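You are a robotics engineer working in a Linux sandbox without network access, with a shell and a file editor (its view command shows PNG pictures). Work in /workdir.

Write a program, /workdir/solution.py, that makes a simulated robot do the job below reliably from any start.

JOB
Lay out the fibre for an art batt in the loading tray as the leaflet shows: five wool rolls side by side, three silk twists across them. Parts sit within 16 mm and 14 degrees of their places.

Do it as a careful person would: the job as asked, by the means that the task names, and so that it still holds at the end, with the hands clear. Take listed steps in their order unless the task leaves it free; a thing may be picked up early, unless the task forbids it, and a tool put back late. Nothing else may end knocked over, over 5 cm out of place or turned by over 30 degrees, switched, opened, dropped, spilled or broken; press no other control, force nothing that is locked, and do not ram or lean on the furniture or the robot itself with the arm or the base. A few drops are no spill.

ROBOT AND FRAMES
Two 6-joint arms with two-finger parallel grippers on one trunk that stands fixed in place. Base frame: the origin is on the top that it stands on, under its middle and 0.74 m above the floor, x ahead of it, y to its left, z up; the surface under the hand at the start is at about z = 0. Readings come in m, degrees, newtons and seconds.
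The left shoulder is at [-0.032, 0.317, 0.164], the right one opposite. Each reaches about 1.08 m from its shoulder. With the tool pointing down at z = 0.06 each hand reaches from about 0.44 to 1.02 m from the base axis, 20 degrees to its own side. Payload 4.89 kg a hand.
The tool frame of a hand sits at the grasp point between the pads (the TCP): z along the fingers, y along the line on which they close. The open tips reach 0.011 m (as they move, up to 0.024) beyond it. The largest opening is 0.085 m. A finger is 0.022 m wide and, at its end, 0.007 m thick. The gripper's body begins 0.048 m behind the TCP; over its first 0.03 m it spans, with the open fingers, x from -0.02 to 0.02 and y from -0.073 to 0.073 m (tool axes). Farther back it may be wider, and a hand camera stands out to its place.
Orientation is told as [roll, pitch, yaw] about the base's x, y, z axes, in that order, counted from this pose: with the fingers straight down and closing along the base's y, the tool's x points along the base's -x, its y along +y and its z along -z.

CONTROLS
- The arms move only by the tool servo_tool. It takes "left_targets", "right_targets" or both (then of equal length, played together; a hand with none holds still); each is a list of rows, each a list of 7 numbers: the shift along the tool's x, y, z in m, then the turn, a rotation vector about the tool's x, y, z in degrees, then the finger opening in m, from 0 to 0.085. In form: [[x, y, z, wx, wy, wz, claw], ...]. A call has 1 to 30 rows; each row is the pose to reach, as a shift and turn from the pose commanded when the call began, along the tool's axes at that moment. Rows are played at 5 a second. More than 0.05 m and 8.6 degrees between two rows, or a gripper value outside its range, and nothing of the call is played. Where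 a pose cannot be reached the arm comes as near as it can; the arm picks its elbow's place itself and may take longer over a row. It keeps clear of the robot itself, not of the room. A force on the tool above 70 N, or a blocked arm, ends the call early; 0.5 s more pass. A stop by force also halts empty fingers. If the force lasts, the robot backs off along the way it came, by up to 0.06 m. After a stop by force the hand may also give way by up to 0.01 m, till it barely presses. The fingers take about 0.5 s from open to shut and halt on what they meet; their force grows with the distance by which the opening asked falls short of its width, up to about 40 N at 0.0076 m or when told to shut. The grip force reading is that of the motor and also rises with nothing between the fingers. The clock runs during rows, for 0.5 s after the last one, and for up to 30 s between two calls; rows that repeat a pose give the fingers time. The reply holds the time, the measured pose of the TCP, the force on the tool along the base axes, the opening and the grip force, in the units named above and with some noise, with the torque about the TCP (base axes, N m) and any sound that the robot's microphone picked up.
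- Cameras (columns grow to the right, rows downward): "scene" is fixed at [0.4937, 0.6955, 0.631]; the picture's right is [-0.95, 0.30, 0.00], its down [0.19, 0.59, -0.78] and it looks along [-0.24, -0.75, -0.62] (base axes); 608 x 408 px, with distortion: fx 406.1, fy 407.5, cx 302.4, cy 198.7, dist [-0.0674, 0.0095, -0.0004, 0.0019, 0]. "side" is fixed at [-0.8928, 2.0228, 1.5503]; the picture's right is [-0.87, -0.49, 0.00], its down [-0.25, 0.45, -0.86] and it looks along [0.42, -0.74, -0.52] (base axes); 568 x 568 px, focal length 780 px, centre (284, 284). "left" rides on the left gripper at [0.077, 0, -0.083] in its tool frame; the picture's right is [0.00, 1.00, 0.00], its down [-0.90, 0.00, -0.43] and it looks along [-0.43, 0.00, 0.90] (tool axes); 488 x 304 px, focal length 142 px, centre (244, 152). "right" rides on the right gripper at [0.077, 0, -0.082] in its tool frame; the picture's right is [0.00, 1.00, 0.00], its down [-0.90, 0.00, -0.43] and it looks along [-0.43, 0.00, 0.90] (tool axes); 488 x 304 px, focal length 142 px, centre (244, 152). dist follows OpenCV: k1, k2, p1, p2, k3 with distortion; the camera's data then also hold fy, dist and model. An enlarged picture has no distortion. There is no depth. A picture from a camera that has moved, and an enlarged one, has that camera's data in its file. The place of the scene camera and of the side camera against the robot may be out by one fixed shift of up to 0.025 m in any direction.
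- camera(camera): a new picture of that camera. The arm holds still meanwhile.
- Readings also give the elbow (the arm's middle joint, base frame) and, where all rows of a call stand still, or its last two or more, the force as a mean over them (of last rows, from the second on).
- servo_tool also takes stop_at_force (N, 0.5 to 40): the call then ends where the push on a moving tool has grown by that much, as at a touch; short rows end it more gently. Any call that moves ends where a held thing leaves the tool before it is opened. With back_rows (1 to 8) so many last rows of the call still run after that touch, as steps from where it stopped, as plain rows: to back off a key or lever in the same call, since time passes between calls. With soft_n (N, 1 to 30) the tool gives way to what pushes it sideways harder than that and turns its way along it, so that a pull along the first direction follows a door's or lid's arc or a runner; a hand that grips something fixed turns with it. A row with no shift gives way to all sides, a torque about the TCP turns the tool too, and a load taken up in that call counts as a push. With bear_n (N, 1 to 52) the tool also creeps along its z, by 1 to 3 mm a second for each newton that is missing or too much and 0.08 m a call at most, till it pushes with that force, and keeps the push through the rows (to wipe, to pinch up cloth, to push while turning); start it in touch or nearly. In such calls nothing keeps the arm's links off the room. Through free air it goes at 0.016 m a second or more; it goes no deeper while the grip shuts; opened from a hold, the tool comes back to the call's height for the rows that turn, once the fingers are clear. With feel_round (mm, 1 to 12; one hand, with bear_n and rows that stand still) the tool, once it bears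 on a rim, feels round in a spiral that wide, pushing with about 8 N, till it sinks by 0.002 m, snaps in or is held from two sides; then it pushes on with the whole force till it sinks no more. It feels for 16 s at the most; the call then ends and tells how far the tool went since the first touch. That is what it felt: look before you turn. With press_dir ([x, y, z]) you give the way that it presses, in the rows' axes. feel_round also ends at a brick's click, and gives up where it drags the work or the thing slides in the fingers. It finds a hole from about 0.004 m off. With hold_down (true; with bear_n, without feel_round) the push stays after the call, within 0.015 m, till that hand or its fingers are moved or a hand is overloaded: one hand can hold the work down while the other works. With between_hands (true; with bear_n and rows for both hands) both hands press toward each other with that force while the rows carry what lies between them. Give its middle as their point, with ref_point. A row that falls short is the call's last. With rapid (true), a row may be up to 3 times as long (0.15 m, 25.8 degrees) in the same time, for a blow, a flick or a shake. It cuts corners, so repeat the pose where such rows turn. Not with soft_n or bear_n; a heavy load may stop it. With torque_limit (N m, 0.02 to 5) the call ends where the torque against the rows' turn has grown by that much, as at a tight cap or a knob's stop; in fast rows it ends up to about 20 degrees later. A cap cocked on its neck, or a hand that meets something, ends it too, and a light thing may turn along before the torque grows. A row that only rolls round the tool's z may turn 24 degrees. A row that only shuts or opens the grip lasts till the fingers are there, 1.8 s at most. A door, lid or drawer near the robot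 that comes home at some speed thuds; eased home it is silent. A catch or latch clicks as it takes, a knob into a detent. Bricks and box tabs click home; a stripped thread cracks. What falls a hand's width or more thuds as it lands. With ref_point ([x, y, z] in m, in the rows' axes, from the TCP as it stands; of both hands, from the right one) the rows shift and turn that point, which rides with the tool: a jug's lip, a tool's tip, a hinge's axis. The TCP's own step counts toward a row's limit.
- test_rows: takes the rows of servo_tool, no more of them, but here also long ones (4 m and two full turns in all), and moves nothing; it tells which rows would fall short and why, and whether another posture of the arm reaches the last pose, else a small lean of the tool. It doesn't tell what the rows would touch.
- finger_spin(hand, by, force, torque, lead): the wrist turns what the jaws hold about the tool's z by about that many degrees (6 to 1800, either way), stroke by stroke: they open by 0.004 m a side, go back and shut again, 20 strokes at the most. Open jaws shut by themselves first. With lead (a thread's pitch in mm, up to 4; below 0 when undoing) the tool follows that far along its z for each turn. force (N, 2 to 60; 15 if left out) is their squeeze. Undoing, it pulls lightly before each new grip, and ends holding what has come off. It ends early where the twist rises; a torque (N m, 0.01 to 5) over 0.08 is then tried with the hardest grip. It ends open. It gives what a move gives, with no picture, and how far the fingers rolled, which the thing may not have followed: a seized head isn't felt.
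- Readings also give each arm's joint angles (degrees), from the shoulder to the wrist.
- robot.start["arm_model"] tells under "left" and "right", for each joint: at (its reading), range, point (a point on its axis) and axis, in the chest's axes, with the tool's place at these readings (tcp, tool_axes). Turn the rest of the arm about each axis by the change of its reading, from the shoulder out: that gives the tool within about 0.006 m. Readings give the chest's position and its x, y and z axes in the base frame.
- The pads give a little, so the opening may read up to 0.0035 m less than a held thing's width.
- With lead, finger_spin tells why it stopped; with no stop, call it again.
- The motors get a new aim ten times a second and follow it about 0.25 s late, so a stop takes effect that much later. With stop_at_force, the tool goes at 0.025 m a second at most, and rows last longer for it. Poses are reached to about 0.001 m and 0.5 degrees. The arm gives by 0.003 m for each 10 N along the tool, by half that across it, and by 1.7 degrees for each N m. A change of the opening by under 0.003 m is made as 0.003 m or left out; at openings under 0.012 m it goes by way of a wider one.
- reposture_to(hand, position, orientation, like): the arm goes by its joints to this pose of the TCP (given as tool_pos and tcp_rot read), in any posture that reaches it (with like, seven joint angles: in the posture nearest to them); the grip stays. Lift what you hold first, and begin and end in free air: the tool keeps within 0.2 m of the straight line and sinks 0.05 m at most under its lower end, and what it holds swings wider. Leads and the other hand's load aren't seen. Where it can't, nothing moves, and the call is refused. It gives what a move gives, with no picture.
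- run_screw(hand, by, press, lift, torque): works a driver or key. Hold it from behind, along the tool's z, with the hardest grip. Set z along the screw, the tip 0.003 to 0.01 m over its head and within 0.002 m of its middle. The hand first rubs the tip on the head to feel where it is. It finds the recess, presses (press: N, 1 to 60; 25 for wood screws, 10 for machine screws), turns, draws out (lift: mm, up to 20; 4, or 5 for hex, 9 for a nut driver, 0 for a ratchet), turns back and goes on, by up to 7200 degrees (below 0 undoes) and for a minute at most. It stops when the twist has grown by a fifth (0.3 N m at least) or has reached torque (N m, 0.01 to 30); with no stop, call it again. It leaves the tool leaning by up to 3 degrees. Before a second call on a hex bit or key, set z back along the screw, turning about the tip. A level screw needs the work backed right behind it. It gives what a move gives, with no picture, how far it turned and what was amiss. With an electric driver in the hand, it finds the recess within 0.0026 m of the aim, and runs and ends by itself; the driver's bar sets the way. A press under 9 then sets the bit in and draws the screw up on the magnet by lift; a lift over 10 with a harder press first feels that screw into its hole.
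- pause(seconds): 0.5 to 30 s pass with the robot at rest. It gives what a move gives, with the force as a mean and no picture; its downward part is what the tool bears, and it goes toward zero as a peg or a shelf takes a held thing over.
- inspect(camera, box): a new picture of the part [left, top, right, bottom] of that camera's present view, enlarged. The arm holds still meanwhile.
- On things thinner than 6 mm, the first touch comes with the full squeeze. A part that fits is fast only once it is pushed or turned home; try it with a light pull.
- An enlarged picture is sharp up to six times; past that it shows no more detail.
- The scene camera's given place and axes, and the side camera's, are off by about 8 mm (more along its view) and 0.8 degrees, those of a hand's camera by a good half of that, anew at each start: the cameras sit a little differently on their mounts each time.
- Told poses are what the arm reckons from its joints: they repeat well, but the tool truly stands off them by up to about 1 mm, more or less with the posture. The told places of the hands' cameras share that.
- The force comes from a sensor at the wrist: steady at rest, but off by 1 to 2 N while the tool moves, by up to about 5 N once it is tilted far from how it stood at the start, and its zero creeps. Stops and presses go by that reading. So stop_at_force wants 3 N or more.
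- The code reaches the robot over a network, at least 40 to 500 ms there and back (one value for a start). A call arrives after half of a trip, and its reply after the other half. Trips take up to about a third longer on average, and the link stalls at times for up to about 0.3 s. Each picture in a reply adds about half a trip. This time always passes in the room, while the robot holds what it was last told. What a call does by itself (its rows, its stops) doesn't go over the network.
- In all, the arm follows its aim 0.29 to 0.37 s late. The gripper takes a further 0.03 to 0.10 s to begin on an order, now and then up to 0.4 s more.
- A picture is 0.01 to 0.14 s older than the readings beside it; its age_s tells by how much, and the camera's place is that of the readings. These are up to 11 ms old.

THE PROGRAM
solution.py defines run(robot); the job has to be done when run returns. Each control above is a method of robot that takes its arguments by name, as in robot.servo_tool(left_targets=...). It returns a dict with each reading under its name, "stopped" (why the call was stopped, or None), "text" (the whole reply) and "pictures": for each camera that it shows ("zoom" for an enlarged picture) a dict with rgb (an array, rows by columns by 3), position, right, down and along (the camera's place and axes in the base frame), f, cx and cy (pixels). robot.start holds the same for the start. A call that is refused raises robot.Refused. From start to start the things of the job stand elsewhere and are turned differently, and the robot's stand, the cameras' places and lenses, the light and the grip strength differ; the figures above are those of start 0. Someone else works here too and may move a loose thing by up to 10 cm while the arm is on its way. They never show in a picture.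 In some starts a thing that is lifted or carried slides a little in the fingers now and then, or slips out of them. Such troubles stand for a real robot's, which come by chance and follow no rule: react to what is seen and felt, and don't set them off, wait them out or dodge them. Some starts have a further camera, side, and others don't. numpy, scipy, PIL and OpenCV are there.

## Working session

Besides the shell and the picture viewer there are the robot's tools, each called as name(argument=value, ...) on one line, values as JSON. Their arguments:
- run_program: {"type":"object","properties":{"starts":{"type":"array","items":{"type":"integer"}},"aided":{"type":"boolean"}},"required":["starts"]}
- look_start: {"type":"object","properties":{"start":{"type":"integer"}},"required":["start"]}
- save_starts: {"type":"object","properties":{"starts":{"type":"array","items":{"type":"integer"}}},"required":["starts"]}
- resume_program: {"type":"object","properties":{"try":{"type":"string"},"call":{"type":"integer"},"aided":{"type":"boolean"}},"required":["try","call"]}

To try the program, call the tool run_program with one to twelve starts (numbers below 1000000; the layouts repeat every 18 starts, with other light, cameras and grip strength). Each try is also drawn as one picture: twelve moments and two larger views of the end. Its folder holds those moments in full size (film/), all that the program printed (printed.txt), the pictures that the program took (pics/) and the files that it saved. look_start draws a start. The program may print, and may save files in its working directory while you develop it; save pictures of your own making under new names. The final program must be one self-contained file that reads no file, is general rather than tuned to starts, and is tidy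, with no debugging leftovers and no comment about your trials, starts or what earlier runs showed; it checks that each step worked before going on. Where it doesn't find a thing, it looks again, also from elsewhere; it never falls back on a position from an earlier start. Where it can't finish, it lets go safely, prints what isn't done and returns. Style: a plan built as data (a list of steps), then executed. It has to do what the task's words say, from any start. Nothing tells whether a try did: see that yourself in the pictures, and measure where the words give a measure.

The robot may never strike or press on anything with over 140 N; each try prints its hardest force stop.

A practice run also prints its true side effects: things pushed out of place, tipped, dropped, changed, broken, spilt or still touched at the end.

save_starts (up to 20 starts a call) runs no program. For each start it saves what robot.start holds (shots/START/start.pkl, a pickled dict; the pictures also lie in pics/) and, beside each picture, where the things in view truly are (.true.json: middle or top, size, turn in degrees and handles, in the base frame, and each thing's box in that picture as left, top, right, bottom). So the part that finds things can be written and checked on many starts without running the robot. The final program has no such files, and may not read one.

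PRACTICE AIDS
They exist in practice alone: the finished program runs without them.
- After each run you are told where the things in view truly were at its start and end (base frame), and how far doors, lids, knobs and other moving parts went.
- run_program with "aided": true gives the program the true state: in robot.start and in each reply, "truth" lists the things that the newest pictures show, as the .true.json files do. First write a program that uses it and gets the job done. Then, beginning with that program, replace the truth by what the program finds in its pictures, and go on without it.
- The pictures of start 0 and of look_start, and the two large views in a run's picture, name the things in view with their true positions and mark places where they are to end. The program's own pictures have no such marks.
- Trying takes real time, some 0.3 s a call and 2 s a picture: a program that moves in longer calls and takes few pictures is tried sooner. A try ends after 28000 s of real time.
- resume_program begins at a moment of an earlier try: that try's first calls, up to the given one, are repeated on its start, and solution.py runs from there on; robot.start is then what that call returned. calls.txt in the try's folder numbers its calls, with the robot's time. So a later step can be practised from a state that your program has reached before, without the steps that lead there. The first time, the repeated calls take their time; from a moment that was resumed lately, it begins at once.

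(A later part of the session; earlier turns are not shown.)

View /workdir/pics/m.png

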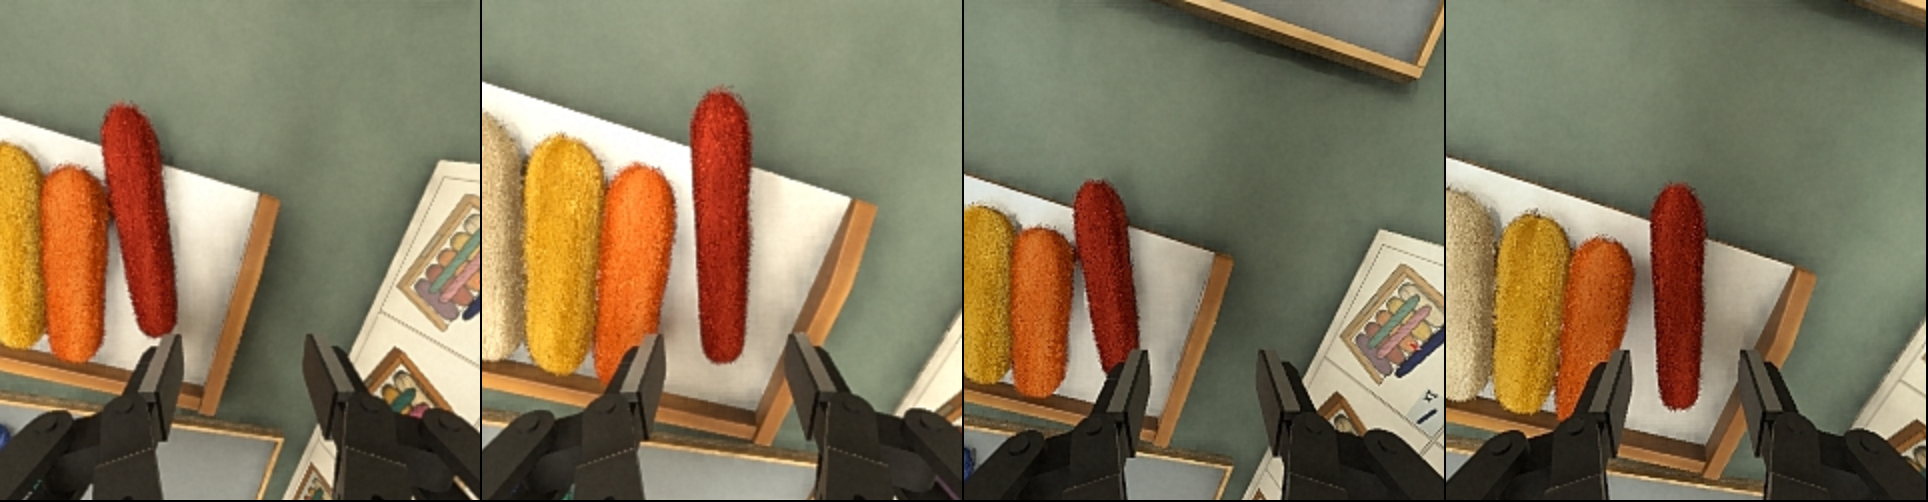

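```bash
cd /workdir && wc -l src/*.py && cat src/a_head.py src/b_arms.py
```

```text
  123 src/a_head.py
  241 src/b_arms.py
  350 src/c_eyes.py
  107 src/d_grasp.py
  362 src/e_job.py
 1183 total
"""Lay out the fibre for an art batt: five wool rolls side by side, three silk twists across them.

Lengths are in metres and angles in degrees, in the robot's base frame unless said otherwise.
A tool pose is (x, y, z, yaw, roll, pitch): turned by yaw, then leaned across and along the pads.
A part's pose is (x, y, z, yaw, slope) of its middle and long axis; the tray's is (x, y, yaw).
"""
import itertools
from collections import namedtuple
from contextlib import contextmanager, suppress
from functools import partial

import cv2
import numpy as np
from scipy.ndimage import distance_transform_edt
from scipy.spatial.transform import Rotation

# ---------------------------------------------------------------------------------- the job

# The solid size, the size that it looks with its fuzz, how far under its middle the fingertips
# go, and the opening that grips it; a twist squashes between the fingers.
Shape = namedtuple("Shape", "length width height taper looks sink grip")
ROLL = Shape(0.139, 0.034, 0.026, taper=0.026, looks=(0.145, 0.039, 0.033), sink=0.003, grip=0.028)
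TWIST = Shape(0.168, 0.020, 0.016, taper=0.024, looks=(0.1748, 0.0225, 0.0185), sink=0.005, grip=0.007)

# The leaflet's layout in the tray's frame: the origin under its middle, y towards its open
# side, x to the right of someone at the closed side. "rest" is the height that a part lies on.
Place = namedtuple("Place", "shape x y turn rest")
TRAY_FLOOR = 0.014
LAYOUT = {
    "cream": Place(ROLL, -0.082, 0.008, 90, TRAY_FLOOR),
    "yellow": Place(ROLL, -0.041, 0.008, 90, TRAY_FLOOR),
    "orange": Place(ROLL, 0.0, 0.008, 90, TRAY_FLOOR),
    "red": Place(ROLL, 0.041, 0.008, 90, TRAY_FLOOR),
    "purple": Place(ROLL, 0.082, 0.008, 90, TRAY_FLOOR),
    "teal": Place(TWIST, 0.0, -0.032, 0, TRAY_FLOOR + ROLL.height),
    "pink": Place(TWIST, 0.0, 0.008, 0, TRAY_FLOOR + ROLL.height),
    "blue": Place(TWIST, 0.0, 0.048, 0, TRAY_FLOOR + ROLL.height),
}

PLAN = [
    ("survey",),
    ("calibrate", "right"),
    ("calibrate", "left"),
    ("lay", "cream"),
    ("lay", "yellow"),
    ("lay", "orange"),
    ("lay", "red"),
    ("lay", "purple"),
    ("lay", "teal"),
    ("lay", "pink"),
    ("lay", "blue"),
    ("review",),
]


class Setback(Exception):
    """A move or a look did not work out; the step may be tried again."""


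class Unfinished(Exception):
    """A step could not be done."""


# --------------------------------------------------------------------------------- geometry

UP = np.array([0.0, 0.0, 1.0])
FINGERS_DOWN = np.diag([-1.0, 1.0, -1.0])


def wrap(angle, period=360.0):
    return (angle + period / 2) % period - period / 2


def dot(a, b):
    return np.sum(a * b, axis=-1, keepdims=True)


def spin(yaw):
    return Rotation.from_euler("z", yaw, degrees=True).as_matrix()


def tool_axes(pose):
    return Rotation.from_euler("ZXY", np.asarray(pose)[..., 3:], degrees=True).as_matrix() @ FINGERS_DOWN


def part_axes(pose):
    return Rotation.from_euler("ZY", [pose[3], -pose[4]], degrees=True).as_matrix()


def ends(name, pose):
    """The ends of a part's core, which lies half its width under its skin."""
    shape = LAYOUT[name].shape
    return pose[:3] + np.outer([-1, 1], part_axes(pose)[:, 0]) * (shape.length - shape.width) / 2


def from_tray(tray, points):
    return np.asarray(points) @ spin(tray[2]).T + [tray[0], tray[1], 0.0]


def to_tray(tray, points):
    return (np.asarray(points) - [tray[0], tray[1], 0.0]) @ spin(tray[2])


def near_tray(tray, point, margin):
    return np.all(abs(to_tray(tray, point[:3])[:2]) < np.array([0.121, 0.0925]) + margin)


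def to_segment(points, a, b):
    """Distances of points (..., K, 3) from segments a-b (..., 3)."""
    a, way = a[..., None, :], (b - a)[..., None, :]
    share = np.clip(dot(points - a, way) / dot(way, way), 0, 1)
    return np.linalg.norm(points - a - share * way, axis=-1)


def shifted(pose, shift):
    return np.r_[pose[:3] + shift, pose[3:]]


def steps_between(start, goal, step, turn):
    count = max(1, np.linalg.norm(goal[:3] - start[:3]) / step, np.linalg.norm(goal[3:] - start[3:]) / turn)
    return np.linspace(start, goal, int(np.ceil(count)) + 1)[1:]


# --------------------------------------------------------------------------------- the arms

SIDE = {"left": 1.0, "right": -1.0}
OTHER = {"left": "right", "right": "left"}
ARM_BASE = np.array([0.06, 0.42, 0.164])
UPPER_ARM, FOREARM, WRIST_OFFSET, WRIST_LINK, HAND_LENGTH = 0.425, 0.392, 0.134, 0.1, 0.242
FINGER_WIDTH, FINGER_THICKNESS = 0.022, 0.009
# Balls (x, y, z, radius) round the fingers, knuckles, camera and wrist, in the tool's frame.
HAND_BALLS = np.array([
    [0, 0.042, 0, 0.02], [0, -0.042, 0, 0.02], [0, 0.058, -0.05, 0.027], [0, -0.058, -0.05, 0.027],
    [0.077, 0, -0.11, 0.034], [0, 0, -0.08, 0.054], [0, 0, -0.13, 0.054], [0, 0, -0.18, 0.054],
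    [0, 0, -0.25, 0.054]])
CAMERA_BALL = 4
# Capsules (end, end, radius) round the foot, the clamp and the pole between the arms.
TRUNK = [(np.array(a), np.array(b), radius) for a, b, radius in (
    ([0, 0, 0.0], [0, 0, 0.054], 0.04), ([0, 0, 0.06], [0.05, 0, 0.06], 0.025),
    ([-0.005, 0, 0.05], [-0.137, 0, 0.7], 0.012))]
MARGIN = 0.006
CARRY_HEIGHT = 0.102
LEAFLET_WIDTH, LEAFLET_HEIGHT, LEAFLET_LEAN = 0.42, 0.265, 0.57

Room = namedtuple("Room", "left right back leaflet_x leaflet_y")
Posture = namedtuple("Posture", "ok spin balls radii hand_count capsules")
Load = namedtuple("Load", "name pose")


def tip_reach(opening):
    """How far the fingertips reach beyond the TCP."""
    return np.interp(opening, [0.02, 0.034, 0.045, 0.06, 0.085], [0.0239, 0.0229, 0.0213, 0.0188, 0.0105])


def posture(hand, poses):
    """The elbow-up posture for each tool pose, with the arm as balls and as capsules."""
    poses = np.atleast_2d(poses)
    mirror = np.array([1.0, SIDE[hand], 1.0])
    axes = tool_axes(poses)
    tool_x, tool_z = axes[:, :, 0] * mirror, axes[:, :, 2] * mirror
    wrist = poses[:, :3] * mirror - HAND_LENGTH * tool_z - ARM_BASE
    radius = np.hypot(wrist[:, :1], wrist[:, 1:2])
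    azimuth = np.arctan2(wrist[:, 1:2], wrist[:, :1]) + np.arcsin(np.minimum(WRIST_OFFSET / radius, 1))
    out = np.hstack([np.cos(azimuth), np.sin(azimuth), 0 * azimuth])
    hinge = np.cross(UP, out)
    link = np.cross(tool_z, hinge)
    link /= np.linalg.norm(link, axis=1, keepdims=True)
    ahead, height = dot(wrist - WRIST_LINK * link, out), (wrist - WRIST_LINK * link)[:, 2:]
    cosine = (ahead ** 2 + height ** 2 - UPPER_ARM ** 2 - FOREARM ** 2) / (2 * UPPER_ARM * FOREARM)
    bend = np.arccos(np.clip(cosine, -1, 1))
    lean = np.arctan2(ahead, height) - np.arctan2(FOREARM * np.sin(bend), UPPER_ARM + FOREARM * np.cos(bend))
    last = np.degrees(np.arctan2(dot(tool_x, np.cross(tool_z, link)), -dot(tool_x, link)))
    ok = (radius > WRIST_OFFSET + 0.025) & (abs(np.degrees(bend) - 90) < 71) & (abs(last) < 171)

    upper = UPPER_ARM * (np.sin(lean) * out + np.cos(lean) * UP)
    base = np.broadcast_to(ARM_BASE, out.shape)
    shoulder, elbow = base - 0.138 * hinge, base + upper - 0.007 * hinge
    wrist_2 = base + wrist - WRIST_LINK * link
    wrist_1 = wrist_2 + 0.127 * hinge
    links = [wrist_1, wrist_2, elbow, elbow - 0.14 * hinge, shoulder + 0.5 * upper, shoulder + 0.75 * upper]
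    links += [elbow + share * (wrist_1 - elbow) for share in (0.2, 0.4, 0.6, 0.8)]
    hand_balls = poses[:, None, :3] + HAND_BALLS[:, :3] @ axes.transpose(0, 2, 1)
    balls = np.concatenate([hand_balls, np.stack(links, axis=1) * mirror], axis=1)
    radii = np.r_[HAND_BALLS[:, 3], 0.058, 0.054, 0.068, 0.068, 0.05, 0.05, [0.04] * 4]
    capsules = [(a * mirror, b * mirror, r) for a, b, r in (
        (base * [1, 1, 0], base, 0.068), (base, shoulder - 0.021 * hinge, 0.055),
        (shoulder, shoulder + upper, 0.068), (elbow, wrist_1, 0.055), (wrist_1, wrist_2, 0.06),
        (base + wrist, poses[:, :3] * mirror, 0.105))]
    return Posture(ok[:, 0], SIDE[hand] * (last + np.degrees(azimuth))[:, 0], balls, radii,
                   len(HAND_BALLS) + 2, capsules)


def unwound(hand, pose):
    """The pose with the yaw, of those a full turn apart, that lies in the wrist's range."""
    pose = np.array(pose, float)
    about = posture(hand, pose).spin[0]
    pose[3] = about + wrap(pose[3] - about)
    return pose


def room_distance(room, points):
    """Distance of points from the walls, the shelf at the table's left edge and the leaflet."""
    x, y, z = np.moveaxis(points, -1, 0)
    shelf = np.max([0.27 - x, room.left - y, z - 0.34], axis=0)
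    leaflet = np.max([(room.leaflet_x + LEAFLET_LEAN * z - x) / np.hypot(1, LEAFLET_LEAN),
                      abs(y - room.leaflet_y) - LEAFLET_WIDTH / 2, z - LEAFLET_HEIGHT], axis=0)
    return np.min([y - room.right, room.back - x, shelf, leaflet], axis=0)


def clearance(hand, poses, other_pose, room, load=None):
    """The least gap between the arm with its load and the robot or the room; -1 out of reach."""
    poses = np.atleast_2d(poses)
    arm = posture(hand, poses)
    balls, radii, count = arm.balls, arm.radii, arm.hand_count
    gaps = [balls[:, CAMERA_BALL, 2] - radii[CAMERA_BALL] - 0.05]
    if load:
        line = np.linspace(*ends(load.name, load.pose), 5)
        balls = np.concatenate([poses[:, None, :3] + line @ tool_axes(poses).transpose(0, 2, 1), balls], axis=1)
        radii, count = np.r_[[0.005] * 5, radii], count + 5
    for a, b, radius in arm.capsules[:3]:
        gaps.append((to_segment(balls[:, :count], a, b) - radii[:count] - radius - 0.012).min(axis=1))
    for a, b, radius in TRUNK:
        gaps.append((to_segment(balls, a, b) - radii - radius).min(axis=1))
    for a, b, radius in posture(OTHER[hand], other_pose).capsules:
        gaps.append((to_segment(balls, a, b) - radii - radius - 0.008).min(axis=1))
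    if room:
        gaps.append((room_distance(room, balls) - radii - 0.006).min(axis=1))
    return np.where(arm.ok, np.min(gaps, axis=0), -1.0)


def parked(hand):
    """A pose high above the work, with the arm straight ahead of its base."""
    return np.array([ARM_BASE[0] + 0.32, SIDE[hand] * (ARM_BASE[1] - WRIST_OFFSET), 0.54, 0, 0, 0])


def lifted(pose, leaning):
    """The pose at the carrying height, straight up or back along a leaning tool."""
    way = -tool_axes(pose)[:, 2] if leaning else UP
    return shifted(pose, way * max(CARRY_HEIGHT - pose[2], 0.03) / way[2])


class Arms:
    """Moves the hands along paths that are clear of the robot and the room."""

    def __init__(self, robot):
        self.robot = robot
        self.readings = robot.start
        self.room = None
        self.aim = {hand: self.pose(hand) for hand in SIDE}
        self.opening = {hand: 0.085 for hand in SIDE}
        self.load = {hand: None for hand in SIDE}

    def pose(self, hand):
        turn = Rotation.from_euler("xyz", self.readings[hand + "_tcp_rot"], degrees=True)
        return unwound(hand, np.r_[self.readings[hand + "_tool_pos"], turn.as_euler("ZXY", degrees=True)])

    def gap(self, hand, poses):
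        return clearance(hand, poses, self.aim[OTHER[hand]], self.room, self.load[hand])

    def rows(self, hand, path):
        start, axes = self.aim[hand], tool_axes(self.aim[hand])
        turns = Rotation.from_matrix(axes.T @ tool_axes(path)).as_rotvec(degrees=True)
        rows = np.c_[(path[:, :3] - start[:3]) @ axes, turns, np.full(len(path), self.opening[hand])]
        return {hand + "_targets": rows.tolist()}

    def reaches(self, hand, path):
        return "short" not in self.robot.test_rows(**self.rows(hand, path))["text"]

    def play(self, hand, path, **options):
        """Plays up to 30 poses in one call; tells why it stopped early, or None."""
        path = np.atleast_2d(path)
        self.readings = self.robot.servo_tool(**self.rows(hand, path), **options)
        reached = self.pose(hand)
        miss = np.r_[reached[:3] - path[-1, :3], wrap(reached[3:] - path[-1, 3:])]
        on_track = np.abs(miss[:3]).max() < 0.004 and np.abs(miss[3:]).max() < 2
        self.aim[hand] = path[-1] + 0.3 * miss if on_track and not self.readings["stopped"] else reached
        return self.readings["stopped"]

    def follow(self, hand, path):
        """Plays a path of any length, each stretch of it tested first."""
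        while len(path):
            turned = np.cumsum(np.abs(np.diff(np.vstack([self.aim[hand], path])[:, 3:], axis=0)).sum(axis=1))
            count = min(30, int(np.searchsorted(turned, 170)))
            stretch, path = path[:count], path[count:]
            if not self.reaches(hand, stretch):
                raise Setback(f"the {hand} arm cannot follow its path")
            if self.play(hand, stretch):
                raise Setback(f"the {hand} arm was stopped: {self.readings['stopped']}")

    def path_through(self, hand, poses):
        step, turn = (0.032, 6.5) if self.load[hand] else (0.045, 7.8)
        legs = zip([self.aim[hand], *poses], poses)
        return np.vstack([steps_between(a, b, step, turn) for a, b in legs])

    def routes(self, hand, goal):
        """Ways to the goal, the plainest first: straight, or by way of an open spot."""
        start = self.aim[hand]
        yield [goal]
        height = max(min(start[2], goal[2]), CARRY_HEIGHT)
        spots = [np.array([x, y, z]) for x in (0.24, 0.32, 0.4) for y in np.arange(-0.3, 0.31, 0.1)
                 for z in (height, height + 0.12)]
        spots.sort(key=lambda spot: np.linalg.norm(spot - start[:3]) + np.linalg.norm(spot - goal[:3]))
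        for spot in spots:
            early, late = np.r_[spot, start[3:]], np.r_[spot, goal[3:]]
            yield from ([early, goal], [late, goal], [early, late, goal])

    def travel(self, hand, goal):
        """Goes through free air to the goal."""
        goal = unwound(hand, goal)
        wanted = min(2 * MARGIN, self.gap(hand, [self.aim[hand], goal]).min() - 0.003)
        if self.gap(hand, goal)[0] < 0:
            raise Setback(f"the {hand} hand has no room at its goal")
        for route in self.routes(hand, goal):
            path = self.path_through(hand, route)
            if self.gap(hand, path).min() >= wanted:
                return self.follow(hand, path)
        raise Setback(f"the {hand} arm has no clear way")

    def feel(self, hand, goal, slow):
        """Goes straight to the goal, the last stretch slowly, and ends at a touch."""
        way = goal[:3] - self.aim[hand][:3]
        near = shifted(goal, -way * min(1.0, slow / max(np.linalg.norm(way), 1e-6)))
        path = np.vstack([steps_between(self.aim[hand], near, 0.012, 4), steps_between(near, goal, 0.002, 4)])[:30]
        if not self.reaches(hand, path):
            raise Setback(f"the {hand} arm cannot reach down there")
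        return self.play(hand, path, stop_at_force=4.5)

    def over(self, hand, pose):
        """The pose at the carrying height over this one; back along the tool if that is roomier."""
        plumb, leaning = lifted(pose, False), lifted(pose, True)
        gaps = np.minimum(self.gap(hand, [plumb, leaning]), 3 * MARGIN)
        return plumb if gaps[0] >= gaps[1] else leaning

    def descend(self, hand, goal):
        """Comes down on the goal from right above it; tells how far short of it a touch left the hand."""
        above = shifted(goal, UP * min(0.035, self.aim[hand][2] - goal[2]))
        if not self.feel(hand, above, 0.002):
            self.feel(hand, goal, 0.02)
        return self.pose(hand)[2] - goal[2]

    def rise(self, hand):
        """Goes up to the carrying height, gently at first."""
        start = self.aim[hand]
        if start[2] < CARRY_HEIGHT - 0.005:
            route = [shifted(start, UP * 0.012), shifted(start, UP * 0.025), self.over(hand, start)]
            if self.play(hand, self.path_through(hand, route)):
                raise Setback(f"the {hand} arm was stopped: {self.readings['stopped']}")

    def grip(self, hand, opening):
        """Moves the fingers, once more if the call ends early as a soft part gives way."""
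        self.opening[hand] = float(np.clip(opening, 0, 0.085))
        if self.play(hand, [self.aim[hand]] * 2):
            self.play(hand, [self.aim[hand]] * 2)

    def holds(self, hand):
        return self.readings[hand + "_width"] > self.opening[hand] + 0.002

    def release(self, hand):
        """Opens the fingers just enough, for the sake of the neighbours, and rises."""
        self.grip(hand, LAYOUT[self.load[hand].name].shape.width + 0.004)
        self.load[hand] = None
        self.rise(hand)
```

```bash
cd /workdir && cat src/c_eyes.py
```

```text
# ----------------------------------------------------------------------------- the pictures

# Colours as logarithms of red / green, blue / green and brightness, each counted from the
# table's in the same picture: the mean, the spread, and how much shade warms the hue.
MATERIALS = {
    "table": ((0.0, 0.0, -0.05), (0.035, 0.04, 0.25), 0.0),
    "grey": ((0.06, 0.1, 0.1), (0.025, 0.03, 0.22), 0.3),
    "white": ((0.11, 0.055, 0.5), (0.025, 0.035, 0.25), 0.7),
    "wood": ((0.41, -0.3, -0.15), (0.07, 0.11, 0.33), 0.0),
    "rim": ((0.29, -0.21, 0.3), (0.035, 0.06, 0.25), 0.7),
    "dark": ((0.08, 0.1, -1.2), (0.08, 0.09, 0.35), 0.0),
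    "cap": ((-0.2, 0.25, 0.4), (0.1, 0.08, 0.3), 0.0),
    "cream": ((0.19, -0.125, 0.33), (0.03, 0.04, 0.3), 1.0),
    "yellow": ((0.37, -1.0, -0.1), (0.09, 0.22, 0.3), 0.0),
    "orange": ((0.78, -0.8, -0.3), (0.13, 0.2, 0.3), 0.0),
    "red": ((1.15, -0.22, -0.7), (0.2, 0.15, 0.3), 0.0),
    "purple": ((0.5, 0.5, -0.55), (0.13, 0.13, 0.35), 0.0),
    "teal": ((-0.5, 0.02, -0.25), (0.2, 0.07, 0.3), 0.0),
    "pink": ((0.57, 0.23, 0.15), (0.18, 0.08, 0.3), 0.0),
    "blue": ((-0.15, 0.62, -0.3), (0.12, 0.16, 0.3), 0.0),
}
CODE = {name: code for code, name in enumerate(MATERIALS)}
UNSEEN = CODE["dark"]
# What may lie over a material, so that their border is no edge of its own.
COVERS = {name: [CODE[other] for other in LAYOUT if name == "wood" or LAYOUT[other].rest > LAYOUT[name].rest]
          for name in ("wood", *LAYOUT)}
CELL = 0.004
WHOLE_TABLE = (-0.08, 0.8, -0.8, 0.8)
RIM_HEIGHT = 0.013
FIBRE_TRAY_FLOOR = 0.006
TRAY_WALLS = [
    np.array([[side * x, y, z] for x in (0.107, 0.121)
              for y, z in ((-0.0925, 0.012), (-0.0925, 0.033), (0.055, 0.033), (0.0925, 0.02), (0.0925, 0.012))])
    for side in (-1, 1)
] + [np.array(list(itertools.product((-0.107, 0.107), (-0.0925, -0.0785), (0.012, 0.029))))]

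Match = namedtuple("Match", "score x y yaw")
Fit = namedtuple("Fit", "values share")


def table_colour(colour):
    """The table's colour in a picture: the greenest of the dull tints that much of the picture has."""
    lit = colour[abs(colour[..., 2] - 4.75) < 0.6]
    bins = np.arange(-0.25, 0.125, 0.01), np.arange(-0.28, 0.035, 0.01)
    counts = cv2.GaussianBlur(np.histogram2d(lit[:, 0], lit[:, 1], bins)[0], (0, 0), 1.2)
    peaks = np.argwhere((counts == cv2.dilate(counts, np.ones((5, 5)))) & (counts > 250))
    if not len(peaks):
        raise Setback("a picture shows nothing of the table")
    red, blue = peaks[np.argmin(peaks @ [1, 1.25])]
    tint = np.array([bins[0][red], bins[1][blue]]) + 0.005
    return np.median(lit[np.linalg.norm(lit[:, :2] - tint, axis=1) < 0.035], axis=0)


def sort_pixels(rgb):
    """The code of each pixel's material."""
    red, green, blue = np.moveaxis(np.log(cv2.GaussianBlur(rgb.astype(np.float32), (0, 0), 0.7) + 12), 2, 0)
    colour = np.stack([red - green, blue - green, (red + green + blue) / 3], axis=2)
    colour -= table_colour(colour)
    trust = np.where(rgb[..., 0] > 250, 0.1, 1).astype(np.float32)
    costs = []
    for mean, spread, warming in MATERIALS.values():
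        redness, blueness, light = np.moveaxis(colour - np.float32(mean), 2, 0)
        costs.append(trust * ((redness + 0.13 * warming * light) / spread[0]) ** 2 + (light / spread[2]) ** 2
                     + ((blueness - 0.2 * warming * light) / spread[1]) ** 2 + 2 * np.log(spread).sum())
    return np.argmin(costs, axis=0).astype(np.uint8)


def without_fringes(codes):
    """Gives the mixed pixels along blurred borders the code of the nearest even patch."""
    square = np.ones((3, 3), np.uint8)
    mixed = cv2.erode(codes, square) != cv2.dilate(codes, square)
    return codes[tuple(distance_transform_edt(mixed, return_distances=False, return_indices=True))]


def surface(shape):
    """Points on a part's visible skin, in its own frame."""
    length, width, height = shape.looks
    bulge = np.radians([0, 20, 40, 60, 80])
    along = length / 2 - shape.taper * (1 - np.sin(bulge))
    around = np.radians(np.arange(0, 360, 22.5))
    return np.array([[end * x, girth * width / 2 * np.cos(a), girth * height / 2 * np.sin(a) + 0.001]
                     for end in (-1, 1) for x, girth in zip(along, np.cos(bulge)) for a in around])


def place_skin(values, points):
    """The values are a part's pose and by what share it looks stouter than its kind."""
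    return values[:3] + points * [1 + values[5] / 6, 1 + values[5], 1 + values[5]] @ part_axes(values).T


class View:
    """A hand camera's picture; "mount" is the shift and turn of the camera from its told place."""

    def __init__(self, picture, mount):
        self.codes = sort_pixels(picture["rgb"])
        self.patches = without_fringes(self.codes)
        self.position = np.array(picture["position"])
        self.axes = np.array([picture[key] for key in ("right", "down", "along")]).T
        self.focal, self.centre = picture["f"], np.array([picture["cx"], picture["cy"]]) - 0.5
        self.mount = mount

    def project(self, points, mount=None):
        """The pixels of points; those behind the camera land far outside the picture."""
        mount = self.mount if mount is None else mount
        local = ((points - self.position) @ self.axes - mount[:3]) @ cv2.Rodrigues(np.radians(mount[3:]))[0]
        return self.centre + self.focal * local[..., :2] / np.maximum(local[..., 2:], 1e-3)

    def read(self, pixels, patches=False):
        column, row = np.moveaxis(np.rint(pixels).astype(int), -1, 0)
        inside = (column >= 0) & (column < self.codes.shape[1]) & (row >= 0) & (row < self.codes.shape[0])
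        return np.where(inside, (self.patches if patches else self.codes)[row * inside, column * inside], UNSEEN)

    def from_above(self, area, height, cell=CELL):
        """A grid of points over the area (x from, to, y from, to) and the material seen at each."""
        x, y = np.meshgrid(np.arange(*area[:2], cell), np.arange(*area[2:], cell), indexing="ij")
        points = np.stack([x, y, np.full_like(x, height)], axis=2)
        return points, self.read(self.project(points))


def around(point, reach):
    return point[0] - reach, point[0] + reach, point[1] - reach, point[1] + reach


def best_match(points, mask, pattern, reach, yaws):
    """Where a pattern, a function of its own x and y that gives (inside, outside), suits the mask best."""
    steps = np.arange(-int(reach / CELL), int(reach / CELL) + 1) * CELL
    grid = np.stack(np.meshgrid(steps, steps, indexing="ij"), axis=2)
    best = Match(0.0, 0.0, 0.0, 0.0)
    for yaw in yaws if mask.any() else ():
        inside, outside = pattern(*np.moveaxis(grid @ spin(yaw)[:2, :2], 2, 0))
        kernel = np.float32(inside / inside.sum() - outside / outside.sum())
        scores = cv2.filter2D(np.float32(mask), -1, kernel, borderType=cv2.BORDER_CONSTANT)
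        at = np.unravel_index(scores.argmax(), scores.shape)
        best = max(best, Match(float(scores[at]), *points[at][:2], float(yaw)))
    return best


def part_pattern(shape):
    def pattern(x, y):
        beyond = np.hypot(np.maximum(abs(x) - (shape.length - shape.width) / 2, 0), y) - shape.width / 2
        return beyond < -0.002, (beyond > 0.005) & (beyond < 0.016)
    return pattern


def tray_pattern(x, y):
    beyond = np.maximum(abs(x) - 0.114, -0.0855 - y)
    walls = (abs(beyond) < 0.008) & (y < 0.0925)
    near = (abs(beyond) > 0.016) & (abs(beyond) < 0.028) & (y < 0.0925)
    return walls, near | (abs(x) < 0.135) & (abs(y - 0.11) < 0.01)


def leaflet_pattern(x, y):
    sheet = (x > 0) & (x < 0.024) & (abs(y) < 0.205)
    return sheet, (x > -0.02) & (x < 0.016) & (abs(y) < 0.25) & ((x < -0.003) | (abs(y) > 0.225))


def find_edges(view, corners, draw, material, reach):
    """Searches across the outline of a convex body, drawn in pixels by draw, for its material's end.

    Gives the outline's points in the body's frame, their normals in the picture, the pixels
    found for them, and which of them were found and which were in sight.
    """
    pixels = draw(corners)
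    ring = cv2.convexHull(np.float32(pixels), returnPoints=False)[:, 0]
    ring = np.r_[ring, ring[0]]
    sides = np.diff(pixels[ring], axis=0)
    walked = np.r_[0, np.cumsum(np.linalg.norm(sides, axis=1))]
    stations = np.linspace(0, walked[-1], 80, endpoint=False)
    points = np.stack([np.interp(stations, walked, column) for column in corners[ring].T], axis=1)
    normals = sides[np.searchsorted(walked, stations, side="right") - 1] @ [[0, -1], [1, 0]]
    normals /= np.linalg.norm(normals, axis=1, keepdims=True)
    scale = np.linalg.norm(np.ptp(pixels, axis=0)) / np.linalg.norm(np.ptp(corners, axis=0))
    offsets = np.linspace(-1, 1, 41) * np.clip(scale * (reach + 0.004), 5, 40)
    lines = draw(points)[:, None] + offsets[:, None] * normals[:, None]
    seen = view.read(lines, patches=True)
    depth = int(20 * 0.004 / (reach + 0.004))
    sums = np.cumsum(seen == CODE[material], axis=1)
    drops = (2 * sums[:, depth:-depth] - sums[:, :-2 * depth] - sums[:, 2 * depth:]) / depth
    best = np.argmax(drops - 0.3 * abs(np.linspace(-1, 1, drops.shape[1])), axis=1)
    rows, at = np.arange(len(best)), best + depth
    hidden = np.isin(seen, COVERS[material] + [UNSEEN])
    found = (drops[rows, best] > 0.55) & ~hidden[rows, at + depth]
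    sighted = found | ~(hidden[:, 20 + depth] | hidden[:, 20 - depth])
    return points, normals, (lines[rows, at] + lines[rows, at + 1]) / 2, found, sighted


def fit_outlines(views, bodies, material, draw, start, spread):
    """Adjusts values, known to within the spread, till draw(values, view, body) lies on the edges.

    Also gives the share of the outlines in sight that fits, in the picture where it is least.
    """
    def misses(values, view, edges):
        points, normals, pixels, found = edges[:4]
        return dot(draw(values, view, points[found]) - pixels[found], normals[found])[:, 0]

    values = start = np.array(start, float)
    for reach in (0.016, 0.01, 0.006, 0.005):
        sightings = []
        for view in views:
            edges = [find_edges(view, body, partial(draw, values, view), material, reach) for body in bodies]
            sightings.append((view, [np.concatenate(column) for column in zip(*edges)]))
        for softness in (reach * 400, reach * 300):
            errors = np.array([np.concatenate([misses(values + step, *sighting) for sighting in sightings])
                               for step in np.vstack([0 * start, np.diag(spread) / 100])])
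            slopes = (errors[1:] - errors[0]) * 100
            weighted = slopes * 0.25 / (1 + (errors[0] / softness) ** 2)
            pull = weighted @ errors[0] + (values - start) / spread
            values = values - spread * np.linalg.solve(weighted @ slopes.T + np.eye(len(start)), pull)
    return Fit(values, min(np.sum(abs(misses(values, view, edges)) < 2.5) / max(edges[4].sum(), 30)
                           for view, edges in sightings))


def draw_part(values, view, points):
    return view.project(place_skin(values, points))


def draw_tray(values, view, points):
    """The values are the tray's pose and, while the camera is calibrated, its mount."""
    return view.project(from_tray(values, points), values[3:] if len(values) > 3 else None)


def best_of(views, material, area, height, pattern, reach, yaws, room):
    """The best match of a pattern in any of the pictures."""
    matches = []
    for view in views:
        points, codes = view.from_above(area, height)
        mask = (codes == CODE[material]) & on_open_table(room, view.position, points)
        matches.append(best_match(points, mask, pattern, reach, yaws))
    return max(matches)


def on_open_table(room, eye, points):
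    """Which points lie over the table and are not hidden from the eye by the leaflet."""
    def ahead(p):
        return room.leaflet_x + LEAFLET_LEAN * p[..., 2] - p[..., 0]

    x, y = points[..., 0], points[..., 1]
    share = ahead(eye) / np.maximum(ahead(eye) - ahead(points), 1e-6)
    hidden = (share < 1) & (abs(eye[1] + share * (y - eye[1]) - room.leaflet_y) < LEAFLET_WIDTH / 2 + 0.01)
    return (y > room.right) & (y < room.left) & (x < room.back) & ~hidden


def measure_room(views):
    """The table's edges and the leaflet's foot, from pictures that cover the table."""
    points = views[0].from_above(WHOLE_TABLE, 0.003)[0]
    codes = np.array([view.read(view.project(points)) for view in views])
    table = cv2.morphologyEx(np.uint8((codes == CODE["table"]).any(axis=0)), cv2.MORPH_OPEN, np.ones((5, 5)))
    _, patches, stats, _ = cv2.connectedComponentsWithStats(table)
    x, y, _ = points[np.isin(patches, 1 + np.flatnonzero(stats[1:, cv2.CC_STAT_AREA] > 600))].T
    if not len(x):
        raise Setback("the table is not in sight")
    back = np.percentile(x, 99.9)
    paper = np.isin(codes, [CODE["white"], CODE["cream"]]).sum(axis=0) / np.maximum((codes != UNSEEN).sum(axis=0), 1)
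    foot = best_match(points, paper * (points[..., 0] < back - 0.06), leaflet_pattern, 0.26, range(-12, 13, 3))
    if foot.score < 0.3:
        raise Setback("the leaflet is not in sight")
    return Room(np.percentile(y, 99.7), np.percentile(y, 0.3), back - 0.01, foot.x, foot.y)


def spot_tray(views, area, room):
    """A rough pose of the loading tray."""
    match = best_of(views, "wood", area, 0.026, tray_pattern, 0.19, range(0, 360, 4), room)
    if match.score < 0.25:
        raise Setback("the loading tray is not in sight")
    return np.array(match[1:])


def fit_tray(views, last, room):
    """The tray's pose, where it was last or wherever near there it suits the pictures better."""
    fit_from = partial(fit_outlines, views, TRAY_WALLS, "wood", draw_tray, spread=np.array([0.02, 0.02, 10]))
    fit = fit_from(last)
    with suppress(Setback):
        moved = fit_from(spot_tray(views[-1:], around(last, 0.3), room))
        fit = moved if moved.share > fit.share + 0.05 else fit
    if fit.share < 0.35:
        raise Setback("the loading tray cannot be made out")
    return fit.values


def fit_mount(views, tray):
    """The tray's pose and the camera's mount that agree with pictures from different sides."""
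    spread = np.array([0.02, 0.02, 10, 0.005, 0.005, 0.008, 0.5, 0.5, 0.5])
    return fit_outlines(views, TRAY_WALLS, "wood", draw_tray, np.r_[tray, 0, 0, 0, 0, 0, 0], spread)


def spot_part(views, name, area, height, room):
    """A rough pose of the part from the picture that shows it best, or None."""
    pattern = part_pattern(LAYOUT[name].shape)
    match = best_of(views, name, area, height, pattern, 0.104, range(0, 180, 6), room)
    return np.array([match.x, match.y, height, match.yaw, 0.0]) if match.score > 0.3 else None


def floor_under(views, shape, pose, tray):
    """The height of what a part lies on: the table, a fibre tray, the loading tray or the rolls."""
    if near_tray(tray, pose, 0):
        return min(TRAY_FLOOR, TRAY_FLOOR + ROLL.height, key=lambda floor: abs(floor + shape.height / 2 - pose[2]))
    beside = [[x * shape.length, y * (shape.width / 2 + 0.006), -shape.height / 2]
              for x in np.linspace(-0.5, 0.5, 20) for y in (-1, 1)]
    seen = np.array([view.read(view.project(pose[:3] + beside @ part_axes(pose).T)) for view in views])
    return FIBRE_TRAY_FLOOR if np.sum(seen == CODE["grey"]) > np.sum(seen == CODE["table"]) else 0.0


def fit_part(views, name, guesses, tray):
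    """The part's pose from pictures taken side by side, or None; level where it lies on a known height."""
    shape = LAYOUT[name].shape
    fit_from = partial(fit_outlines, views, [surface(shape)], name, draw_part)
    fit = Fit(None, 0.0)
    for slide, guess in itertools.product((0, -0.025, 0.025), guesses):
        if fit.share < 0.85:
            start = np.r_[shifted(guess, part_axes(guess)[:, 0] * slide), 0]
            fit = max(fit_from(start, np.array([0.02, 0.02, 0.02, 10, 10, 0.06])), fit, key=lambda fit: fit.share)
    x, y, z, yaw, slope, stout = fit.values
    level = floor_under(views, shape, fit.values, tray) + shape.height / 2
    if abs(z - level) < 0.008 and abs(slope) < 7:
        flat = fit_from([x, y, level, yaw, 0, stout], np.array([0.02, 0.02, 1e-5, 10, 1e-3, 0.06]))
        fit = flat if flat.share > fit.share - 0.1 else fit
    return fit.values[:5] if fit.share > 0.5 and fit.values[2] > shape.height / 2 - 0.003 else None


def fit_held(view, tool, load, opening):
    """The pose of the held part in the tool's frame, or None; it may have slid or tipped in the fingers."""
    def pose_of(values):
        """The values begin with the middle's distance from the pads and the y and z of the axis there."""
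        return shifted(np.r_[0, values[1:]], part_axes(values)[:, 0] * values[0])

    def draw(values, view, points):
        return view.project(tool[:3] + place_skin(pose_of(values), points) @ tool_axes(tool).T)

    def cover(values):
        line = share[:, None] * [shape.looks[0], 0, 0]
        return (view.read(draw(values, view, line)) == CODE[load.name]) @ np.where(abs(share) < 0.5, 1, -1)

    shape, share = LAYOUT[load.name].shape, np.linspace(-0.64, 0.64, 65)
    axis = part_axes(load.pose)[:, 0]
    offset = load.pose[0] / axis[0]
    at_pads = shifted(load.pose, -offset * axis)
    slides = sorted(np.arange(-0.06, 0.061, 0.005), key=abs)
    guess = max((np.r_[offset + slide, at_pads[1:], 0] for slide in slides), key=cover)
    skin = surface(shape) * [1, (opening + 0.001) / shape.width, 1]
    fit = fit_outlines([view], [skin], load.name, draw, guess, np.array([0.02, 0.001, 0.001, 1, 5, 0.06]))
    return pose_of(fit.values)[:5] if fit.share > 0.5 else None


def find_rims(view, name, part):
    """Points on top of the fibre trays' rims near a part."""
    points, codes = view.from_above(around(part, 0.11), RIM_HEIGHT, cell=0.001)
    wooden = np.uint8(np.isin(codes, [CODE["rim"], CODE["wood"]]))
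    rims = points[cv2.morphologyEx(wooden, cv2.MORPH_OPEN, np.ones((3, 3))) > 0]
    return rims[to_segment(rims, *ends(name, part)) > LAYOUT[name].shape.width / 2 + 0.001]
```

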